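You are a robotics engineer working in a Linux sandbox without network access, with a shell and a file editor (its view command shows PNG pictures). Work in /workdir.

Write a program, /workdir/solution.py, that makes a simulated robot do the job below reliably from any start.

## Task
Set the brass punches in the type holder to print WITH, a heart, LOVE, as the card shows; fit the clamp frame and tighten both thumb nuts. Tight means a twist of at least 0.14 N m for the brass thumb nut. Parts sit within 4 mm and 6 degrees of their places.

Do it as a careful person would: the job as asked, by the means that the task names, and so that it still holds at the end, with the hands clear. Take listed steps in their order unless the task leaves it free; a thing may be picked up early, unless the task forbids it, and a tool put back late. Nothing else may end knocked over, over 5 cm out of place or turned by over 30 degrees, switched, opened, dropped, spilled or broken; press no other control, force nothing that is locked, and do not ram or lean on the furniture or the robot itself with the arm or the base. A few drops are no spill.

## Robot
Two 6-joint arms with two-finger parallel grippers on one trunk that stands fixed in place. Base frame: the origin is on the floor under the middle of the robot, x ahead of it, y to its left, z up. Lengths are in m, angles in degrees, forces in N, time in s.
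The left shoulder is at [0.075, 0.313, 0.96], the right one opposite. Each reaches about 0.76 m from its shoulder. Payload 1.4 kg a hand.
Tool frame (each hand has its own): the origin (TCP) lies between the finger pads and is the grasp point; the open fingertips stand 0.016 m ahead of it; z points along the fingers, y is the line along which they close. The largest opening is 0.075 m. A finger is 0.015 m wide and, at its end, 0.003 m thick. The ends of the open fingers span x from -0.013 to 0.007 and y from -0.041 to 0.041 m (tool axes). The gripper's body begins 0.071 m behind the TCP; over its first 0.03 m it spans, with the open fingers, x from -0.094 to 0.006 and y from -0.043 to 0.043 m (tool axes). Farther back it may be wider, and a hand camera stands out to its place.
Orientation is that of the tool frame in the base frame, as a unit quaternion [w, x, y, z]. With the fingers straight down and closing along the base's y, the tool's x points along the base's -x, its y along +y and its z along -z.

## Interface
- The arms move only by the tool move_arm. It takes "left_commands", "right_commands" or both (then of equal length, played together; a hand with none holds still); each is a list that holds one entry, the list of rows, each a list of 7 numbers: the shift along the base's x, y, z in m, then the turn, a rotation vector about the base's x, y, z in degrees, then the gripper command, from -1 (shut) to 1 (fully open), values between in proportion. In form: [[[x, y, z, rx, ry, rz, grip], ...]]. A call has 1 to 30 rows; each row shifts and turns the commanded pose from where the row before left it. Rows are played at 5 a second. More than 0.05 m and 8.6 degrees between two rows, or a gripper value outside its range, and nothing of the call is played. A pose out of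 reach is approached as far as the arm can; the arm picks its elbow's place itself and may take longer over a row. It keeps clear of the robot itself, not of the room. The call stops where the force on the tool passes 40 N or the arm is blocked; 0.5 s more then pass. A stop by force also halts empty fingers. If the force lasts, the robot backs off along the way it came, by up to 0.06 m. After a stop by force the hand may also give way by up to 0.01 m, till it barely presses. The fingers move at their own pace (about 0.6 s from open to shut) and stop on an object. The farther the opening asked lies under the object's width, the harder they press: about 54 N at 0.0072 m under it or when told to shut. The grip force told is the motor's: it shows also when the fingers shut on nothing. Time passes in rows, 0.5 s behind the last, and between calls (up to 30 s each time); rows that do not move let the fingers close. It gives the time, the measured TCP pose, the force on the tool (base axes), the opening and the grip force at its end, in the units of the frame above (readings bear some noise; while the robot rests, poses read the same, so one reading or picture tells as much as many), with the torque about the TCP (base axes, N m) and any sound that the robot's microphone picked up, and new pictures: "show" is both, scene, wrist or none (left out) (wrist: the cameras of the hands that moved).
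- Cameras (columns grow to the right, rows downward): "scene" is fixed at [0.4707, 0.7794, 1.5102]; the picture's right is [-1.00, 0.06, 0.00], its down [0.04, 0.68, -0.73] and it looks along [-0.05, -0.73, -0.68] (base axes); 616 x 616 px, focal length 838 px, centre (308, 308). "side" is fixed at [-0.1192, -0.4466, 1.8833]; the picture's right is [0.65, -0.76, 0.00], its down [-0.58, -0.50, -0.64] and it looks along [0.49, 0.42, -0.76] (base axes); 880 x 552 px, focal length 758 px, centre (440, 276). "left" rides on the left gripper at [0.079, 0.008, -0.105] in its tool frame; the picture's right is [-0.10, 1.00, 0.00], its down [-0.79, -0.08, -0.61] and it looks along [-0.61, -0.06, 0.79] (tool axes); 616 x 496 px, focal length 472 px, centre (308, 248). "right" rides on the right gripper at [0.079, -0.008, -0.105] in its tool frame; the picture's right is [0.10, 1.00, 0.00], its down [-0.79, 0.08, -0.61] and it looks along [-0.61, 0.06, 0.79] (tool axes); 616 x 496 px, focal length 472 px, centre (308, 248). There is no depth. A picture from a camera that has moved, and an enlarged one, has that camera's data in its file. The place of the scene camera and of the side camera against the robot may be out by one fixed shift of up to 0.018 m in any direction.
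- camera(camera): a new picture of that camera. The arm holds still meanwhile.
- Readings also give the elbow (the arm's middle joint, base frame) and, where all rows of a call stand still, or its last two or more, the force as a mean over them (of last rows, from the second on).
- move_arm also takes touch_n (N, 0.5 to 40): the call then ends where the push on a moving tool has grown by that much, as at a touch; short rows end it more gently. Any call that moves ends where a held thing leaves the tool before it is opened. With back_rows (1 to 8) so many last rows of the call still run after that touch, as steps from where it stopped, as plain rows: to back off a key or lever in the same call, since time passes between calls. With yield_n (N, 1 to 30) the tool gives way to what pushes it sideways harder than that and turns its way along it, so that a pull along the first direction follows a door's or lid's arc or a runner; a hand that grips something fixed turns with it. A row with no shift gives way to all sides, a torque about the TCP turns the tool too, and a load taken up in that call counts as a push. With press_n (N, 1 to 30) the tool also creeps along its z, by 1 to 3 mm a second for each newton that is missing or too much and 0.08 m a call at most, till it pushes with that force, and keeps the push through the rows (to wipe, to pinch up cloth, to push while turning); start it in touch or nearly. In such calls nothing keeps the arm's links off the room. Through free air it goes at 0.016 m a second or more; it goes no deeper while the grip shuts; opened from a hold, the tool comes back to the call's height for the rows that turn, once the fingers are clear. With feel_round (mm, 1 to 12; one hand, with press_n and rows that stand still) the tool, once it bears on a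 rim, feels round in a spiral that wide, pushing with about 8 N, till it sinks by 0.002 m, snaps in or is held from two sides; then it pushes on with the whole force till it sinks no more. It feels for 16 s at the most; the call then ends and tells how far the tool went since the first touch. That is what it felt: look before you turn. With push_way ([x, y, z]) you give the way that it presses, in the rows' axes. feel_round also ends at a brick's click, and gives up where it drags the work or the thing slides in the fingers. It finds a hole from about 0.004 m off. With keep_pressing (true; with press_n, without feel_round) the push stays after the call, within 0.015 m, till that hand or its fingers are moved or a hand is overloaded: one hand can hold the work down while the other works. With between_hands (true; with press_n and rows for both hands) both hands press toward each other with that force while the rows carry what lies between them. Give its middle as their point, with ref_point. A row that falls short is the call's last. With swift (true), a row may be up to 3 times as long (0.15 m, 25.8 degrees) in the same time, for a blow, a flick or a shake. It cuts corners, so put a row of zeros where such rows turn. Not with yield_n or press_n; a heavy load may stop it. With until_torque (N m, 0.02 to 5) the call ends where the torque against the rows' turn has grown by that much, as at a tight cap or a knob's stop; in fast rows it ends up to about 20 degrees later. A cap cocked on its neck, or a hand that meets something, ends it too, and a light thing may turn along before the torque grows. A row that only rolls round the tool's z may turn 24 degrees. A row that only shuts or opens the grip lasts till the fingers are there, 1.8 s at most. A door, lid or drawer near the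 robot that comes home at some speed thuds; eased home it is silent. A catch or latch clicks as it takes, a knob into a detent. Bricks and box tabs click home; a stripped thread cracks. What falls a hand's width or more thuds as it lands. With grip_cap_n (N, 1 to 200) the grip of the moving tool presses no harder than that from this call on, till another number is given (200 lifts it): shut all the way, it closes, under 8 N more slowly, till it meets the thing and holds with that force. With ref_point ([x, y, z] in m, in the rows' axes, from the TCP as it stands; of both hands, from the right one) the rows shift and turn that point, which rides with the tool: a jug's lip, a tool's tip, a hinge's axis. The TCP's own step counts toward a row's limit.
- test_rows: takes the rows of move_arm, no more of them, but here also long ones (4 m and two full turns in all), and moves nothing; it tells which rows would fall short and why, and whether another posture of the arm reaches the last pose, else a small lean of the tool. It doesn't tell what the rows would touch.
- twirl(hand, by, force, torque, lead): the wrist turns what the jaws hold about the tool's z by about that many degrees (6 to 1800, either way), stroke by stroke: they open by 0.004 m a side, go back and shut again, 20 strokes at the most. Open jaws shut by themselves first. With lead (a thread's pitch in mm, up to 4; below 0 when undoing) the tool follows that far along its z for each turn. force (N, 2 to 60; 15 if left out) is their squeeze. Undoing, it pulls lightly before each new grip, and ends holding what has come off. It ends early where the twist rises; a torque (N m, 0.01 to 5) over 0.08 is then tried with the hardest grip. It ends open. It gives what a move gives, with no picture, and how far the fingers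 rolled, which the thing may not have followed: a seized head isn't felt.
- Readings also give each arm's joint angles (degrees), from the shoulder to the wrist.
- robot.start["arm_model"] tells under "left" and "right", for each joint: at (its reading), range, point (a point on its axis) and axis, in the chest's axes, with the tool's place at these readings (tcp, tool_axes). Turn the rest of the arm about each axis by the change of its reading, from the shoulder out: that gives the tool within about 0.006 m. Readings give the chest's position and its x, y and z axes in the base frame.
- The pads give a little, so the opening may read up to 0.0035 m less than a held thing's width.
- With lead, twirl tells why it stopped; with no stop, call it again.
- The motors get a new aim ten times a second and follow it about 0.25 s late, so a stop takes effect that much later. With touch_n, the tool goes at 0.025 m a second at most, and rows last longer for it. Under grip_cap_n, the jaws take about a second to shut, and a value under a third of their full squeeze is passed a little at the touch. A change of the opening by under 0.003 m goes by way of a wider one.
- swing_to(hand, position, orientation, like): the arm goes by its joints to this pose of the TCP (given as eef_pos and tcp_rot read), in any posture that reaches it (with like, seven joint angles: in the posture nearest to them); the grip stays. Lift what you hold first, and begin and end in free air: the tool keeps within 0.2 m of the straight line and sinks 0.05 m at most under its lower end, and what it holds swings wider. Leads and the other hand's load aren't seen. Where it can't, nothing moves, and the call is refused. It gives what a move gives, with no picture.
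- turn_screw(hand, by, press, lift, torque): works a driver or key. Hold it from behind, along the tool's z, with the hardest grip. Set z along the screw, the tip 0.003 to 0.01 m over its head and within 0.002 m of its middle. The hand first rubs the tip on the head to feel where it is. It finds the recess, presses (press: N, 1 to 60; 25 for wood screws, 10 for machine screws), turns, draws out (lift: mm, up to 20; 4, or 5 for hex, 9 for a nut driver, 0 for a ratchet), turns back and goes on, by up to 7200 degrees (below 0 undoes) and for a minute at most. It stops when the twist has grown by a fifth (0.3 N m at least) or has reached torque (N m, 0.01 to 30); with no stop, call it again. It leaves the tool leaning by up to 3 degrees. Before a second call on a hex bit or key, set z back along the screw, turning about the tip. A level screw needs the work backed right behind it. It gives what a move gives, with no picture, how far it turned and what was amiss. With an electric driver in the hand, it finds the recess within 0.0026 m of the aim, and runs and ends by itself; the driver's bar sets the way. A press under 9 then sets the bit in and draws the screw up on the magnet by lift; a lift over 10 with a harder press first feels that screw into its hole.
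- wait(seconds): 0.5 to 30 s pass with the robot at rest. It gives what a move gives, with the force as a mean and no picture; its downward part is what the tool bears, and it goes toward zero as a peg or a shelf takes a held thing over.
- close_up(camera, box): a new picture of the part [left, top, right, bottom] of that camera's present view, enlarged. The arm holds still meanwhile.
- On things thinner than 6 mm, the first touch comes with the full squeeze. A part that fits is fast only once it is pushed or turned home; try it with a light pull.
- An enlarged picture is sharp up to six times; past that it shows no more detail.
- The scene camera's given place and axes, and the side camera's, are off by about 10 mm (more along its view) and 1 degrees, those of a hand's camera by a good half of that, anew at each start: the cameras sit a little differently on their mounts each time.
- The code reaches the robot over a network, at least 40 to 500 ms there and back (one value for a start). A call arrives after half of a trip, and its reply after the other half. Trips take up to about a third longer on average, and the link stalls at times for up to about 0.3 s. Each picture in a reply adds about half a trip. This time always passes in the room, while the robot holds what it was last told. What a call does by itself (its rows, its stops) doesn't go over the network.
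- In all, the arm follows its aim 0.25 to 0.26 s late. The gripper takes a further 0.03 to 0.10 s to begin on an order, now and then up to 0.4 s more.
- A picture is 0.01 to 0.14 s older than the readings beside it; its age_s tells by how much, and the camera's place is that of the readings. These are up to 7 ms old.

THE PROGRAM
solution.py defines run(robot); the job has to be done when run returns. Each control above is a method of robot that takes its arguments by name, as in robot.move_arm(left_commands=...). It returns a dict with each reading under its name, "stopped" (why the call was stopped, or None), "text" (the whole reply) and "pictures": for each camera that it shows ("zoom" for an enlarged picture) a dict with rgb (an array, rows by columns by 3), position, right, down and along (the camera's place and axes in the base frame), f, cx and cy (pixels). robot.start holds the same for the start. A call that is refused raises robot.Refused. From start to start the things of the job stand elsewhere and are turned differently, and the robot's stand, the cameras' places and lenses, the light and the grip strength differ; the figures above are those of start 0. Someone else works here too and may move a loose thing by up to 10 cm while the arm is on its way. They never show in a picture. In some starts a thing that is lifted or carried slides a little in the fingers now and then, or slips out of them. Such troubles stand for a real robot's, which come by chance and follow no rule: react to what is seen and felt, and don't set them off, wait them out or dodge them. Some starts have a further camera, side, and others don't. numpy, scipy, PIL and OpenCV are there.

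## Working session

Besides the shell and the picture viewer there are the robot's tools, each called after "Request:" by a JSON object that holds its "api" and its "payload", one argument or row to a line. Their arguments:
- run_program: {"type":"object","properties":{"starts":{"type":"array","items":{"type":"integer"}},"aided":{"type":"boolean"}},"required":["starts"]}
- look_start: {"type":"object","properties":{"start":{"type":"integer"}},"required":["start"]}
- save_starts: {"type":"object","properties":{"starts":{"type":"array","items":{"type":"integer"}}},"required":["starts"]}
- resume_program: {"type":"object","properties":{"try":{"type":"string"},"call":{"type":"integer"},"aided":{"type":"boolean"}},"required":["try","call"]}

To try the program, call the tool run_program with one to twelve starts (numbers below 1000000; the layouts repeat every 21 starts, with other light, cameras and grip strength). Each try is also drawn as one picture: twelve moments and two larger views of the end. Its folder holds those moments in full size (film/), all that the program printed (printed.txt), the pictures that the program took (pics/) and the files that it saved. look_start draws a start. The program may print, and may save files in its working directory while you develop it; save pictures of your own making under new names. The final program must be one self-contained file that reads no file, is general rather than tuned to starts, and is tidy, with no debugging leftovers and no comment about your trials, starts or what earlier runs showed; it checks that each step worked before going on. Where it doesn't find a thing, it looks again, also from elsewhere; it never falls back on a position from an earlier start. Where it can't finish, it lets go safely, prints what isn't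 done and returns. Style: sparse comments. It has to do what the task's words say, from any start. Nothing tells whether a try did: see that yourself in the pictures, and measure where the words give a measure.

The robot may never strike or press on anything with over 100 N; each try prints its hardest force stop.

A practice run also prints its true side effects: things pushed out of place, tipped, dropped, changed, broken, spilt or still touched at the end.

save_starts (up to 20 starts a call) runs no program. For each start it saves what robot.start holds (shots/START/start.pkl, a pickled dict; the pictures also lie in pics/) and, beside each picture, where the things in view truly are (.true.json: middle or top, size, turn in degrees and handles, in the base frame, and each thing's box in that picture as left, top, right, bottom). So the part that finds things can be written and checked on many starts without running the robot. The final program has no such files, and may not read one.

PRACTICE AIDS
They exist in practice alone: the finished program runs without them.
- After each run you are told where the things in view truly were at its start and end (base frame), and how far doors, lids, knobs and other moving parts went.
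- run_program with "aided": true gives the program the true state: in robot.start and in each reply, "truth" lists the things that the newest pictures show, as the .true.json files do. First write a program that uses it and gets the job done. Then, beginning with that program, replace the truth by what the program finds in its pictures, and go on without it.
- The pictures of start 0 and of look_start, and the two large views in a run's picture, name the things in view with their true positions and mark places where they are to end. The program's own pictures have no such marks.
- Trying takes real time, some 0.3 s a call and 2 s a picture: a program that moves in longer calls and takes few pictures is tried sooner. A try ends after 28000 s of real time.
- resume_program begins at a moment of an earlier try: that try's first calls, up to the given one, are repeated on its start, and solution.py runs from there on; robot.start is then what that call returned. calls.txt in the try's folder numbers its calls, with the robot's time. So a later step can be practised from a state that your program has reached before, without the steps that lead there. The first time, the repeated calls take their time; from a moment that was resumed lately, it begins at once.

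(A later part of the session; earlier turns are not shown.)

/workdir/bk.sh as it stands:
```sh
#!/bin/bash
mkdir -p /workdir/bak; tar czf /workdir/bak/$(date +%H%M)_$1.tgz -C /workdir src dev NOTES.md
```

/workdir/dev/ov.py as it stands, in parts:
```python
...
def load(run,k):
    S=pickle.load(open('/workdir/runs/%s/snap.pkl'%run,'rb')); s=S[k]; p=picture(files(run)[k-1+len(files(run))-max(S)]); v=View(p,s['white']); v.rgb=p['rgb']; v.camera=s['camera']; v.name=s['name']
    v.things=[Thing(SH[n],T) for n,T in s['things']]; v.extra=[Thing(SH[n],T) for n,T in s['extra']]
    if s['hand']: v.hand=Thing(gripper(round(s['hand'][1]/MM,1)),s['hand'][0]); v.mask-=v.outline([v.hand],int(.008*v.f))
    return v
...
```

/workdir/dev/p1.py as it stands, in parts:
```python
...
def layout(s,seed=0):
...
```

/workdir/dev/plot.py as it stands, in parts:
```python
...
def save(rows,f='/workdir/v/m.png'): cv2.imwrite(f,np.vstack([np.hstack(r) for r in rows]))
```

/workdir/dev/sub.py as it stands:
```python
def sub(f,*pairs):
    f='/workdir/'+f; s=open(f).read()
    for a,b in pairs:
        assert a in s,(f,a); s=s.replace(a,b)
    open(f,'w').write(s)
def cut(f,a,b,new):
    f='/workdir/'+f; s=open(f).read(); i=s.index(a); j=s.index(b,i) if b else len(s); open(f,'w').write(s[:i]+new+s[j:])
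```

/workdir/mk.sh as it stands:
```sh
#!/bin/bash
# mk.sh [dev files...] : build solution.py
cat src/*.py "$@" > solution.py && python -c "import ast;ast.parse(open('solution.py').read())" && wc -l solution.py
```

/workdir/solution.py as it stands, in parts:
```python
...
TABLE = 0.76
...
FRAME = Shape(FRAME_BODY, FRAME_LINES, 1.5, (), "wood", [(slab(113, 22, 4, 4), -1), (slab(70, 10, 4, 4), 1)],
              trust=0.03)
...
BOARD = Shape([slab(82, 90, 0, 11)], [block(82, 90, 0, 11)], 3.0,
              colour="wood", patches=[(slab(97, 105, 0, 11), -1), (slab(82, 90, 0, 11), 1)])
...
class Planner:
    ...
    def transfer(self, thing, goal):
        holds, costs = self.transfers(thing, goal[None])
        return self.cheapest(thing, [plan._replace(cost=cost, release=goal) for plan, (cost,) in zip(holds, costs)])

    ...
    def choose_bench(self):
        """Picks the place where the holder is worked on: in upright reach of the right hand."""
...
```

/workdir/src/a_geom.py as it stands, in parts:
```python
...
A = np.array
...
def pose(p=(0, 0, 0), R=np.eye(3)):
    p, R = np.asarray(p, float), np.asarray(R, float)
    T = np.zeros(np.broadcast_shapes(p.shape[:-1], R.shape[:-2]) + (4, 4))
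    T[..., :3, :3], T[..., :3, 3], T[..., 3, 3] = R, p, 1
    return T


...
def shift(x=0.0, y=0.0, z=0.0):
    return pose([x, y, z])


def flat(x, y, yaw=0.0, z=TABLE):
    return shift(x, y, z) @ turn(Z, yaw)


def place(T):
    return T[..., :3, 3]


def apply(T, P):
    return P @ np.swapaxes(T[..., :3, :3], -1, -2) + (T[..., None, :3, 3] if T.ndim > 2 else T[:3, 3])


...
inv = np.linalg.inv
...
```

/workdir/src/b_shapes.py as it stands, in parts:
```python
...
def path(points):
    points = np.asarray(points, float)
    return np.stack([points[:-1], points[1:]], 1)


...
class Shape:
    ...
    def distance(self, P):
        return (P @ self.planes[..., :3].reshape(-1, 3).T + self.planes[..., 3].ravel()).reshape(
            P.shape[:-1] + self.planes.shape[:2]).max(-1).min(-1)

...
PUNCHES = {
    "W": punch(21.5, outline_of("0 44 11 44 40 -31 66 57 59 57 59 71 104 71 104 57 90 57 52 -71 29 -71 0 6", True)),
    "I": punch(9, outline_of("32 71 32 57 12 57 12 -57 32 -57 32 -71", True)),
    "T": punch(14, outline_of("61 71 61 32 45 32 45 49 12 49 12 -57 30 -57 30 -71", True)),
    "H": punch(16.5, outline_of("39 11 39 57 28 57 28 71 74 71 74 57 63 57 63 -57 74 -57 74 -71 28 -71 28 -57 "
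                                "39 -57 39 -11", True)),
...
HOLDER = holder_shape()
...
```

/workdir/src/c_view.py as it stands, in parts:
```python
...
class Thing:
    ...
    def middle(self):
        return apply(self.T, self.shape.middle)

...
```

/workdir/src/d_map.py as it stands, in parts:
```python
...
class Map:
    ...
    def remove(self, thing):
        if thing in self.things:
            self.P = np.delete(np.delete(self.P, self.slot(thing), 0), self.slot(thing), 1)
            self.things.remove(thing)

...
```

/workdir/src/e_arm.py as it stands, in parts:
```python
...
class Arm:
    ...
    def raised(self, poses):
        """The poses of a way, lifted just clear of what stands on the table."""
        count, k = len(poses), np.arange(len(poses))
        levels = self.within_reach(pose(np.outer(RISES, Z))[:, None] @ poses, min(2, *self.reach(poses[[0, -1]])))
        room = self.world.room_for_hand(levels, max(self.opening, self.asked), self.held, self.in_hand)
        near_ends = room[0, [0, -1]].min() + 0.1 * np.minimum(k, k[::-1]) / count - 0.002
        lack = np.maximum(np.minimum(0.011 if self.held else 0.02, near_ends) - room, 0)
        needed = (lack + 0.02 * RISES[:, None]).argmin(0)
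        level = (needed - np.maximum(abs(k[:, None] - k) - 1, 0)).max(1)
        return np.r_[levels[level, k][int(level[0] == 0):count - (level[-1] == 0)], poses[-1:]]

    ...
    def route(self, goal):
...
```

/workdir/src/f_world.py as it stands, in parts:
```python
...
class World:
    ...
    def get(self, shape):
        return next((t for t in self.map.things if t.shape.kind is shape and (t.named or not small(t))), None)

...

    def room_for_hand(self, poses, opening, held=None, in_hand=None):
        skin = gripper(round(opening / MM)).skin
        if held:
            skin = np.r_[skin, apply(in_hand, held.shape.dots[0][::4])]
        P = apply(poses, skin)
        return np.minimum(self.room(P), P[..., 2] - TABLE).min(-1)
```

View /tmp/s105.png

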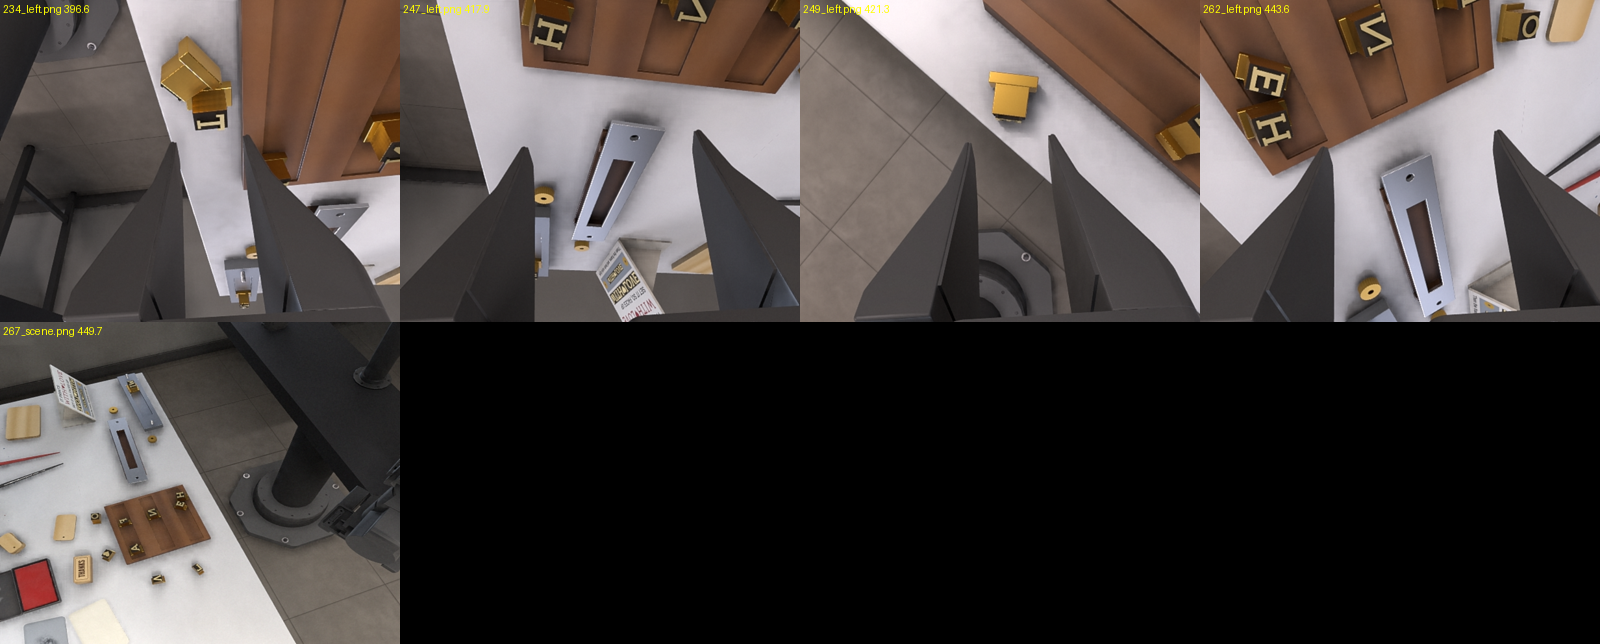

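View /tmp/s63.png

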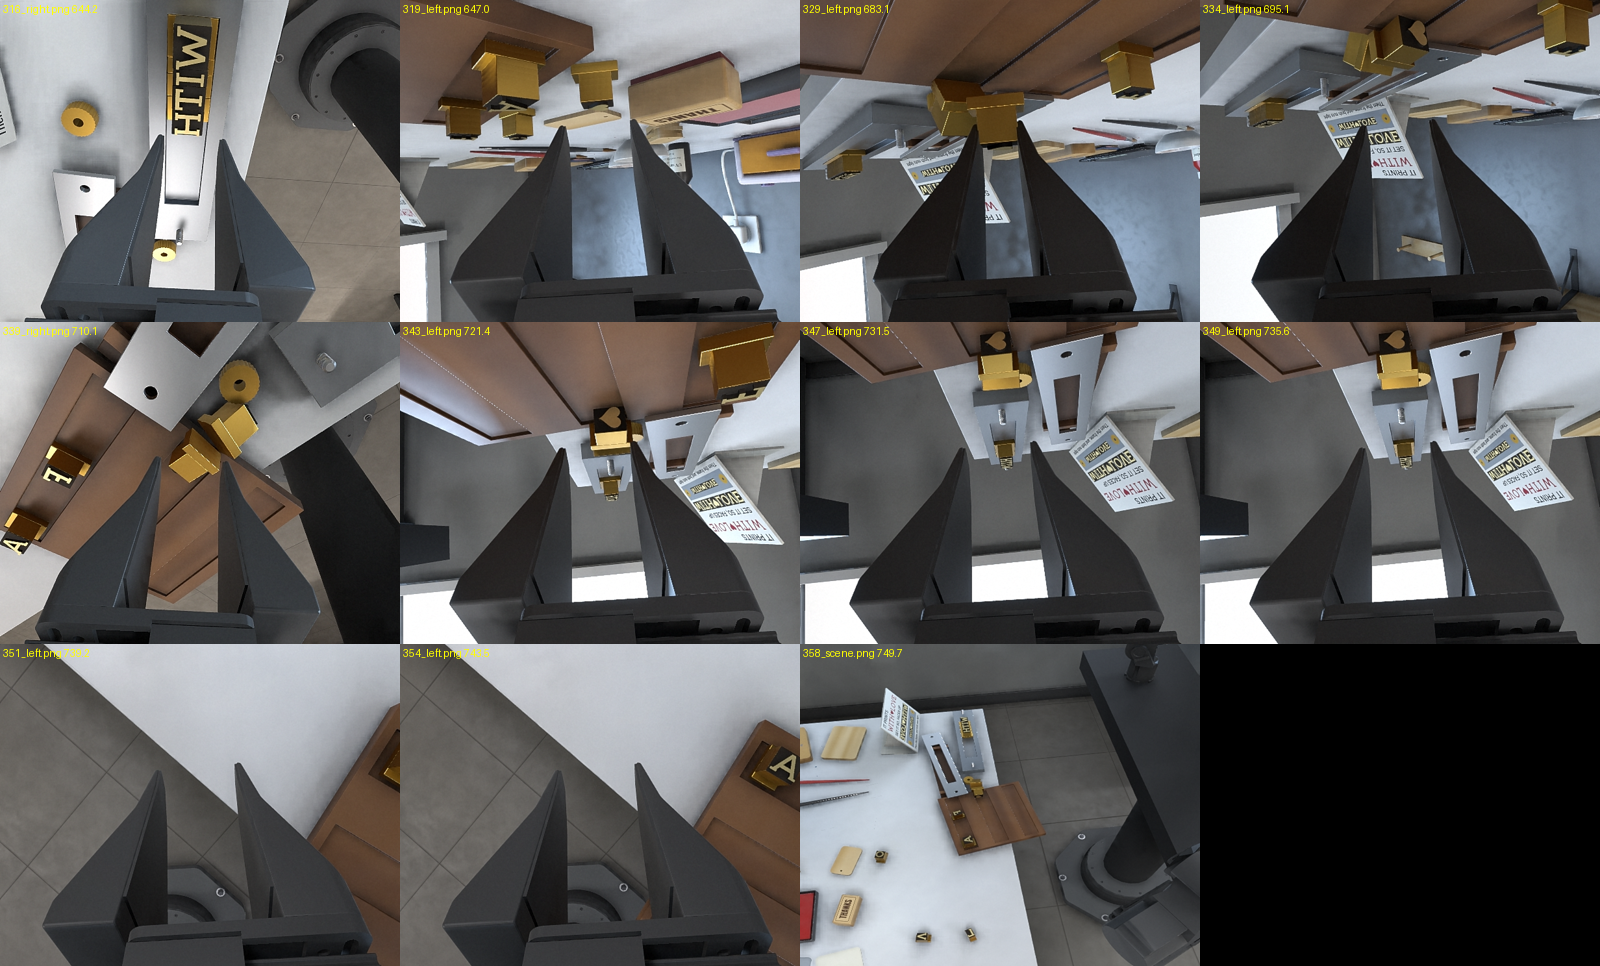

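```bash
cd /workdir && for d in runs/043_*; do echo $d $(stat -c %y $d/solution.py | cut -c12-19) $(stat -c %y $d/pics/000_left.png | cut -c12-19) $(stat -c %y $d/film.png | cut -c12-19); done | sort -k4; cat runs/043_start63/pics/319_left.json; echo; cat runs/043_start63/pics/329_left.json; echo;  cat runs/043_start63/pics/334_left.json; echo; grep -n "def gripper" -A32 src/b_shapes.py; ls runs/043_start63/film
```

```text
runs/043_start100 17:19:05 00:00:00 00:00:00
runs/043_start102 17:18:07 00:00:00 00:00:00
runs/043_start105 17:18:06 00:00:00 00:00:00
runs/043_start63 17:20:13 00:00:00 00:00:00
runs/043_start85 17:18:08 00:00:00 00:00:00
runs/043_start86 17:19:06 00:00:00 00:00:00
runs/043_start88 17:20:13 00:00:00 00:00:00
runs/043_start90 17:20:02 00:00:00 00:00:00
runs/043_start93 17:18:08 00:00:00 00:00:00
runs/043_start95 17:19:01 00:00:00 00:00:00
runs/043_start96 17:20:08 00:00:00 00:00:00
runs/043_start97 17:19:01 00:00:00 00:00:00
{"position": [0.5892, 0.3783, 0.8221], "right": [0.8078, 0.5878, 0.0424], "down": [0.0314, -0.1146, 0.9929], "along": [0.5886, -0.8008, -0.1111], "f": 472.5, "cx": 308.0, "cy": 248.0, "age_s": 0.027}
{"position": [0.3879, 0.1179, 0.8258], "right": [0.7512, 0.6512, 0.1086], "down": [0.018, -0.1846, 0.9827], "along": [0.6599, -0.7362, -0.1504], "f": 472.5, "cx": 308.0, "cy": 248.0, "age_s": 0.045}
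{"position": [0.3776, 0.1178, 0.8294], "right": [0.7655, 0.6409, 0.0564], "down": [-0.0262, -0.0565, 0.9981], "along": [0.6429, -0.7655, -0.0265], "f": 472.5, "cx": 308.0, "cy": 248.0, "age_s": 0.027}
198:def gripper(opening):
199-    """The hand at an opening in mm; its edges are the outline of the fingertips."""
200-    half, solids, lines, skin = opening / 2, [], [], []
201-    for side in (A([1, 1, 1]), A([1, -1, 1])):
202-        cuts = A([grid([x, 6], [half, half + thick], [z]) for z, x, thick in FINGER]) * side
203-        solids += [np.r_[a, b] for a, b in zip(cuts, cuts[1:])]
204-        lines += [path(A(p) * side) for p in ([(6, half + 7.7, -11), (6, half + 2.9, 15.3)],
205-                                              [(5.5, half, 16), (-4.5, half, 16), (-21, half, -2.3)])]
206-        for a, b, count, step in zip(cuts, cuts[1:], (8, 4, 2), (4.0, 10.0, 16.0)):
207-            skin += [dotted(loop(c[[0, 1, 3, 2]]), step)[0] for c in np.linspace(a, b, count)]
208-        skin.append(cuts[0] * MM)
209-    body, camera = grid([-94, 8], [-43, 43], [-61, -170]), grid([62, 96], [-24, 24], [-87, -125])
210-    skin += [MM * grid(*np.linspace(box[0], box[-1], 5).T) for box in (body, camera)]
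211-    shape = Shape(solids + [np.maximum(body, -100)], lines, 0.7)
212-    shape.skin = np.concatenate(skin)
213-    return shape
214-
215-
00_0s.png
01_50s.png
02_94s.png
03_158s.png
04_250s.png
05_359s.png
06_551s.png
07_714s.png
08_879s.png
09_1081s.png
10_1200s.png
11_1340s.png
```

```bash
cd /workdir && python -c "
from PIL import Image;import glob
f=sorted(glob.glob('runs/043_start63/film/*'));print(f)
a=[Image.open(x).convert('RGB') for x in f if x.endswith(('png','jpg'))]
S=Image.new('RGB',(1848,1112));S.paste(a[6].resize((924,924)),(0,0));S.paste(Image.open('runs/043_start63/pics/319_left.png'),(924,0));S.paste(Image.open('runs/043_start63/pics/329_left.png'),(924,500));S.crop((0,0,1540,1000)).save('/tmp/a.png')"
```

```text
['runs/043_start63/film/00_0s.png', 'runs/043_start63/film/01_50s.png', 'runs/043_start63/film/02_94s.png', 'runs/043_start63/film/03_158s.png', 'runs/043_start63/film/04_250s.png', 'runs/043_start63/film/05_359s.png', 'runs/043_start63/film/06_551s.png', 'runs/043_start63/film/07_714s.png', 'runs/043_start63/film/08_879s.png', 'runs/043_start63/film/09_1081s.png', 'runs/043_start63/film/10_1200s.png', 'runs/043_start63/film/11_1340s.png']
```

View /tmp/a.png

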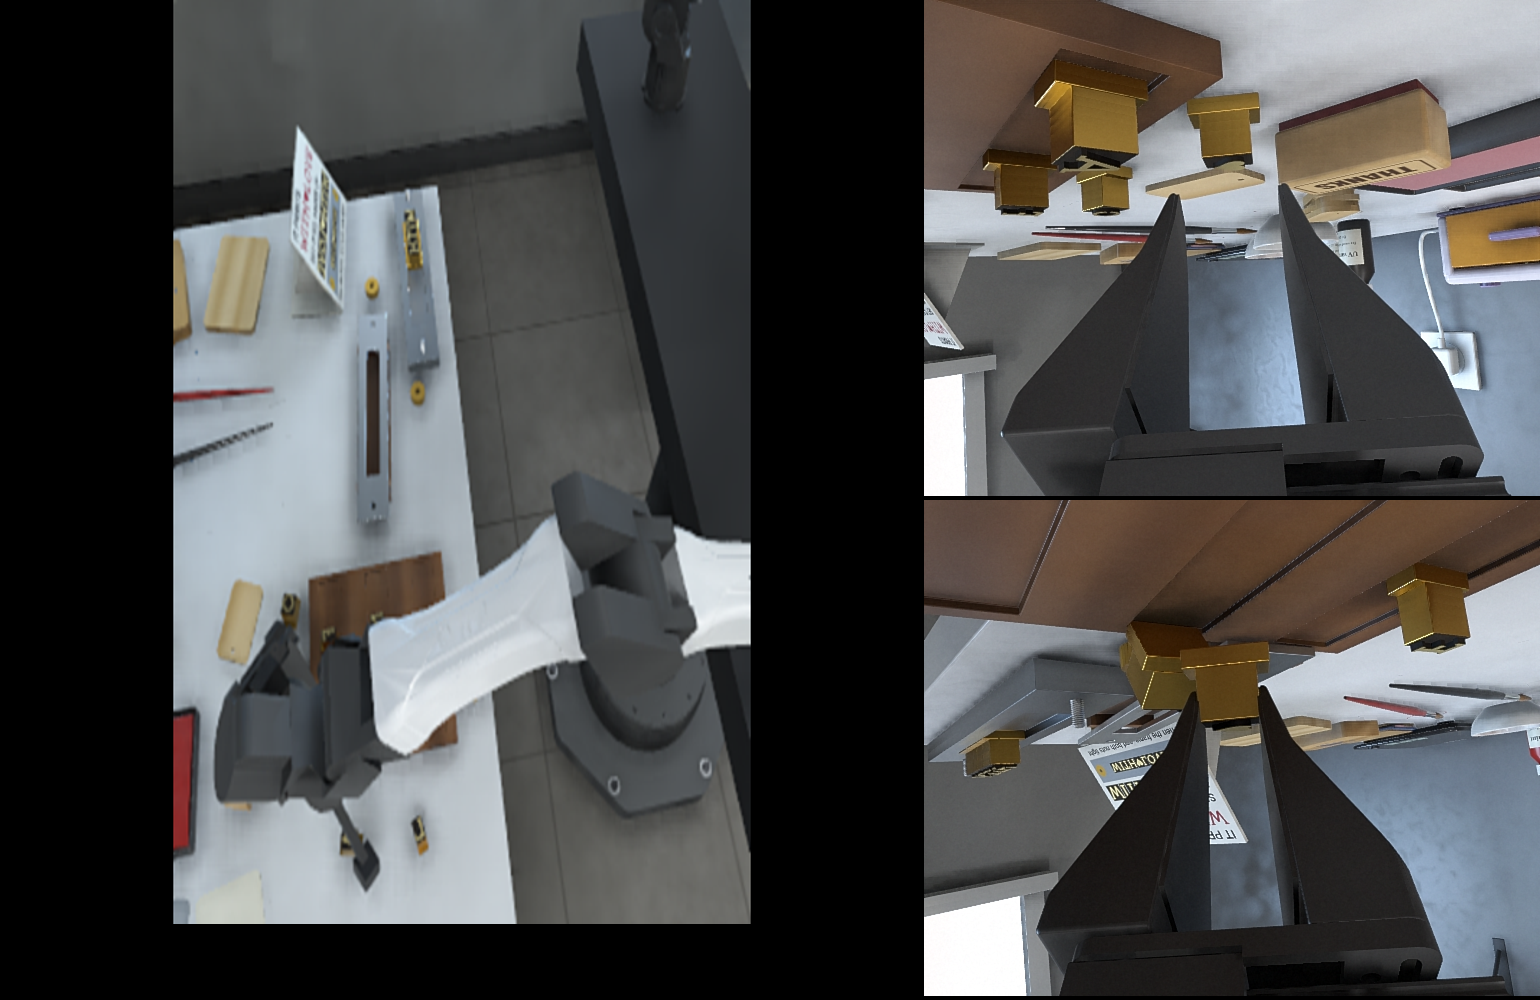

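```bash
cd /workdir && cat dev/p1.py
```

```text
"offline planner test on the true layouts"
import sys; sys.path[:0]=['/workdir/dev']
from dv import *
KEY={'type holder':HOLDER,'clamp frame':FRAME,'brass thumb nut':NUT,'type board':BOARD,'setting card':CARD,'heart punch':PUNCHES['heart']}
KEY.update({'letter %s punch'%k.lower():v for k,v in PUNCHES.items()})
def layout(s,seed=0):
    rng=np.random.default_rng(seed+s); L={}
    for f in [f for q in (s,) for f in glob.glob('/workdir/shots/%d/pics/*.true.json'%q)]:
        for t in json.load(open(f))['things']: L[next((k for k in L if k[0]==t['name'] and (k[0]!='brass thumb nut' or norm(A(k[1])-t['centre'])<.02)),(t['name'],tuple(t['centre'])))]=t
    class R: start=pickle.load(open('/workdir/shots/%d/start.pkl'%s,'rb'))
    w=World(R)
    for t in L.values():
        sh=KEY.get(t['name'])
        if not sh: continue
        c=A(t['centre']); yaw=t['yaw']
        if sh in (HOLDER,FRAME): yaw=yaw%180-180
        R_=rot(yaw*Z)
        if t['tilt']>20: R_=rot(rng.uniform(0,360)*Z)@rot(t['tilt']*(X if t['tilt']>95 else Y))
        T=grounded(sh,pose(c-R_@sh.middle,R_),max(TABLE,t['foot_top_z'][0]))
        th=Thing(sh,T); th.named=t['tilt']<60; w.map.put(th,T)
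        if sh is FRAME: w.rest=Thing(REST,T@shift(z=-.012))
    n=w.get(PUNCHES['N']); b=w.get(BOARD)
    if not b and n: w.map.put(Thing(BOARD,None),flat(n.T[0,3],n.T[1,3]+.019,90))
    b=w.get(BOARD)
    if not b: w.map.put(Thing(BOARD,None),flat(w.get(HOLDER).T[0,3]-.06,w.get(HOLDER).T[1,3]+.22,90)); b=w.get(BOARD)
    bx,by=b.T[:2,3]
    for k,d in (('N',(0,-.019)),('F',(.062,-.02)),('A',(.06,.055))):
        if not w.get(PUNCHES[k]): th=Thing(PUNCHES[k],None); th.named=True; w.map.put(th,flat(bx+d[0],by+d[1],90,.768))
    for t in w.things:
        if small(t) and tilt(t.T)>20:
            c=t.middle; Ts=[about(c,turn(Z,a))@t.T for a in rng.uniform(0,360,40)]
            r=[w.room(apply(T,t.shape.dots[0]),[t]).min() for T in Ts]
            t.T=Ts[int(np.argmax(np.minimum(r,0.0005)))]
    if not w.get(CARD): w.map.put(Thing(CARD,None),flat(bx+.06,by-.44,-90))
    cx,cy=np.meshgrid(*(CORNER[k]+CELL*np.arange(CELLS[1-k]) for k in (0,1)))
    w.to_edge=np.clip(np.minimum(cx-(bx-.138),cy-(by-.528)),0,1); w.to_clutter=np.clip(bx+.15-cx,0,1)
    return w
def gs(p,t): 
    T=t.T@p.grasp.pick; return '%s%.0f°%s'%(p.arm.side[0],180-tilt(T),'' if abs(p.grasp.pick-p.grasp.hold).max()<1e-6 else 's%.0f'%norm(rotvec(p.grasp.pick@inv(p.grasp.hold))))
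def do_shuttle(pl,t,out):
    p=pl.shuttle(t)
    if not p and tilt(t.T)>20:
        q=pl.nudge(t)
        if q:
            out.append('push'+gs(q,t)+'@%.0f'%heading(place(q.release))); t.T=pose(.8*place(q.release))@about(t.middle,turn(Z,np.random.uniform(-30,30)))@t.T; return True
    if not p: out.append('NONE'); return False
    out.append(gs(p,t)+'(%.1f)'%p.cost); T=p.release
    if tilt(T)<45: T=flat(*T[:2,3],heading(T[:3,0])); t.named=True
    elif tilt(T)>100: T=grounded(t.shape,flat(*T[:2,3],heading(T[:3,0]))@turn(X,104*np.sign(T[2,1])))
    t.T=T; return True
if __name__=='__main__':
  for s in map(int,sys.argv[1:]):
    w=layout(s)
    if not w: print(s,'no board'); continue
    pl=Planner(w); t0=time.time(); out=[]
    try: c=pl.choose_bench()
    except Exception as e: print(s,'BENCH',repr(e)); continue
    h=w.get(HOLDER); B=pl.bench.T
    out.append('b(%.2f %.2f) bench %.3f %.3f %.0f c%.1f'%(*w.get(BOARD).T[:2,3],*B[:2,3],heading(B[:3,0]),c))
    loose,m=pl.in_the_way(B[None])
    for t,k in zip(loose,m[0]):
        if k: out.append('clear '+NAME[t.shape]); do_shuttle(pl,t,out)
    if B is not h.T and norm(B-h.T)>1e-5:
        p=pl.transfer(h,B); out.append('HOLDER '+(gs(p,h)+' w%.0f'%(p.grasp.width*1e3) if p else 'NONE')); h.T=B
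    todo=[t for k in ROW for t in w.things if t.shape is PUNCHES[k]]+[t for t in w.things if t.shape is NUT]
    for t in todo:
        out.append('|'+NAME[t.shape]+('' if tilt(t.T)<20 else '/%.0f'%tilt(t.T)))
        for k in range(4):
            if (t.named or t.shape is NUT) and tilt(t.T)<15 and pl.holds(w.arms['right'],t,fitting_grasps(t.shape)): w.map.remove(t); break
            if not do_shuttle(pl,t,out): break
        else: out.append('STUCK')
    f=w.get(FRAME); p=pl.transfer(f,B@shift(z=.026)); out.append('FRAME '+(gs(p,f)+'(%.1f)'%p.cost if p else 'NONE'))
    print(s,len(todo),' '.join(out),'%.0fs'%(time.time()-t0),flush=True)
```

```bash
cd /workdir && cat > dev/p9.py <<'E'
import sys; sys.path[:0]=['/workdir/dev']
from p1 import *
for known in (1,0):
    w=layout(0); arm=w.arms['left']
    for k in 'WITH': w.map.remove(w.get(PUNCHES[k]))
    h=w.get(HOLDER); h.T=flat(.48,-.194,-89)
    heart=w.get(PUNCHES['heart']); w.map.remove(heart); N=w.get(PUNCHES['N'])
    if not known: w.map.remove(N)
    def tool(n):
        j=json.load(open('/workdir/runs/043_start63/pics/%d_left.json'%n)); return pose(j['position'],A([j['right'],j['down'],j['along']]).T)@inv(arm.given_mount)
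    pick=tool(319)@shift(z=.04); goal=tool(329)
    pick[:3,3]=heart.T[:3,3]+[0,0,.026]-pick[:3,2]*.005; goal[2,3]=pick[2,3]+.035
    arm.held,arm.in_hand,arm.asked,arm.opening=heart,inv(pick)@heart.T,0,.016
    arm.read=shift(z=.028)@pick
    way=arm.route(goal); P=place(way@arm.in_hand)
    print(known,'N at',N.middle.round(3))
    for p,T in zip(P,way): print('  ',(p*1000-[0,0,760]).round(),round(1000*N.distance(apply(T@arm.in_hand,heart.shape.dots[0])).min()))
E
timeout 60 python dev/p9.py
```

```text
1 N at [0.568 0.181 0.779]
   [676. 234.  34.] 80
   [665. 222.  41.] 69
   [653. 209.  42.] 57
   [641. 197.  42.] 45
   [629. 185.  43.] 33
   [617. 172.  43.] 25
   [606. 160.  44.] 14
   [594. 147.  44.] 15
   [582. 135.  38.] 22
   [571. 122.  31.] 34
   [559. 110.  32.] 47
   [547.  97.  32.] 59
   [536.  85.  32.] 72
   [524.  72.  33.] 85
   [512.  59.  33.] 97
   [501.  47.  34.] 110
   [489.  34.  34.] 123
   [478.  21.  35.] 135
0 N at [0.568 0.181 0.779]
   [672. 238.  34.] 76
   [656. 230.  41.] 60
   [640. 221.  42.] 44
   [624. 213.  42.] 29
   [608. 204.  36.] 16
   [593. 195.  29.] 1
   [581. 182.  30.] -1
   [570. 170.  30.] 0
   [558. 157.  31.] 1
   [546. 145.  31.] 12
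   [535. 132.  32.] 24
   [523. 120.  32.] 37
   [515. 104.  32.] 53
   [507.  88.  33.] 69
   [500.  71.  33.] 86
   [493.  54.  34.] 102
   [485.  38.  34.] 119
   [478.  21.  35.] 135
```

```bash
cd /workdir && cp solution.py /tmp/solution_043.py && python - <<'E'
import sys; sys.path[:0]=['/workdir/dev']
from sub import *
sub('src/e_arm.py',("""        needed = (lack + 0.02""","""        if self.held:
            lack += self.world.too_low_over_board(apply(levels @ self.in_hand, self.held.shape.corners))
        needed = (lack + 0.02"""))
sub('src/f_world.py',("""    def room_for_hand(self,""",'''    def too_low_over_board(self, P):
        """By how much a set of points would fail to clear a punch on the board that is not on the map."""
        board = self.get(BOARD)
        over = board.distance(P * [1, 1, 0] + TABLE * Z) < 0.005 if board else 0
        return (over * np.maximum(TABLE + 0.042 - P[..., 2], 0)).max(-1)

    def room_for_hand(self,'''))
E
./mk.sh && diff /tmp/solution_043.py solution.py; timeout 60 python dev/p9.py; cat > dev/p10.py <<'E'
import sys; sys.path[:0]=['/workdir/dev']
from p1 import *
for s in (3,7):
    w=layout(s); pl=Planner(w); pl.choose_bench()
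    for th,goal in ((w.get(HOLDER),pl.bench.T),(w.get(FRAME),pl.bench.T@shift(z=.026))):
        p=pl.transfer(th,goal); arm=p.arm; w.map.remove(th)
        arm.held,arm.in_hand,arm.asked,arm.opening=th,inv(p.grasp.hold),0,p.grasp.width; arm.read=shift(z=.028)@th.T@p.grasp.hold
        print(s,(place(arm.route(shift(z=.035)@goal@p.grasp.hold)@arm.in_hand)[:,2]*1000-760).round()); arm.held=None
    w.map.remove(w.get(BOARD)); print(w.too_low_over_board(np.zeros((2,3,8,3))).shape)
E
timeout 40 python dev/p10.py
```

```text
2226 solution.py
919a920,921
>         if self.held:
>             lack += self.world.too_low_over_board(apply(levels @ self.in_hand, self.held.shape.corners))
1319a1322,1327
> 
>     def too_low_over_board(self, P):
>         """By how much a set of points would fail to clear a punch on the board that is not on the map."""
>         board = self.get(BOARD)
>         over = board.distance(P * [1, 1, 0] + TABLE * Z) < 0.005 if board else 0
>         return (over * np.maximum(TABLE + 0.042 - P[..., 2], 0)).max(-1)
1 N at [0.568 0.181 0.779]
   [688. 247.  48.] 92
   [676. 234.  49.] 80
   [665. 222.  49.] 69
   [653. 209.  50.] 57
   [641. 197.  50.] 45
   [629. 185.  51.] 37
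   [617. 172.  43.] 25
   [606. 160.  44.] 14
   [594. 147.  44.] 15
   [582. 135.  45.] 22
   [571. 122.  45.] 34
   [559. 110.  46.] 47
   [547.  97.  46.] 59
   [536.  85.  39.] 72
   [524.  72.  33.] 85
   [512.  59.  33.] 97
   [501.  47.  34.] 110
   [489.  34.  34.] 123
   [478.  21.  35.] 135
0 N at [0.568 0.181 0.779]
   [688. 247.  48.] 92
   [676. 234.  49.] 80
   [665. 222.  49.] 69
   [653. 209.  50.] 57
   [641. 197.  50.] 45
   [629. 185.  51.] 37
   [617. 172.  43.] 25
   [606. 160.  44.] 14
   [594. 147.  44.] 15
   [582. 135.  45.] 22
   [571. 122.  45.] 34
   [559. 110.  46.] 47
   [547.  97.  46.] 59
   [536.  85.  39.] 72
   [524.  72.  33.] 85
   [512.  59.  33.] 97
   [501.  47.  34.] 110
   [489.  34.  34.] 123
   [478.  21.  35.] 135
3 [107. 133. 133. 134. 109.  90.  75.  63.  53.  46.  39.  40.  40.  34.  34.  35.  35.]
3 [42. 44. 46. 47. 49. 51. 53. 55. 57. 59. 61.]
(2, 3)
7 [28. 29. 29. 30. 38. 38. 39. 39. 40. 40. 34. 34. 35.]
7 [43. 45. 47. 49. 52. 54. 56. 59. 61.]
(2, 3)
```

```bash
cd /workdir && sed 's/^for s in (3,7):/World.too_low_over_board=lambda self,P: np.zeros(P.shape[:-2])\nfor s in (3,):/' dev/p10.py > /tmp/p11.py && timeout 30 python /tmp/p11.py; ./bk.sh d044
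```

```text
3 [107. 133. 133. 134. 109.  90.  75.  63.  53.  46.  39.  40.  40.  34.  34.  35.  35.]
3 [42. 44. 46. 47. 49. 51. 53. 55. 57. 59. 61.]
(2, 3)
```

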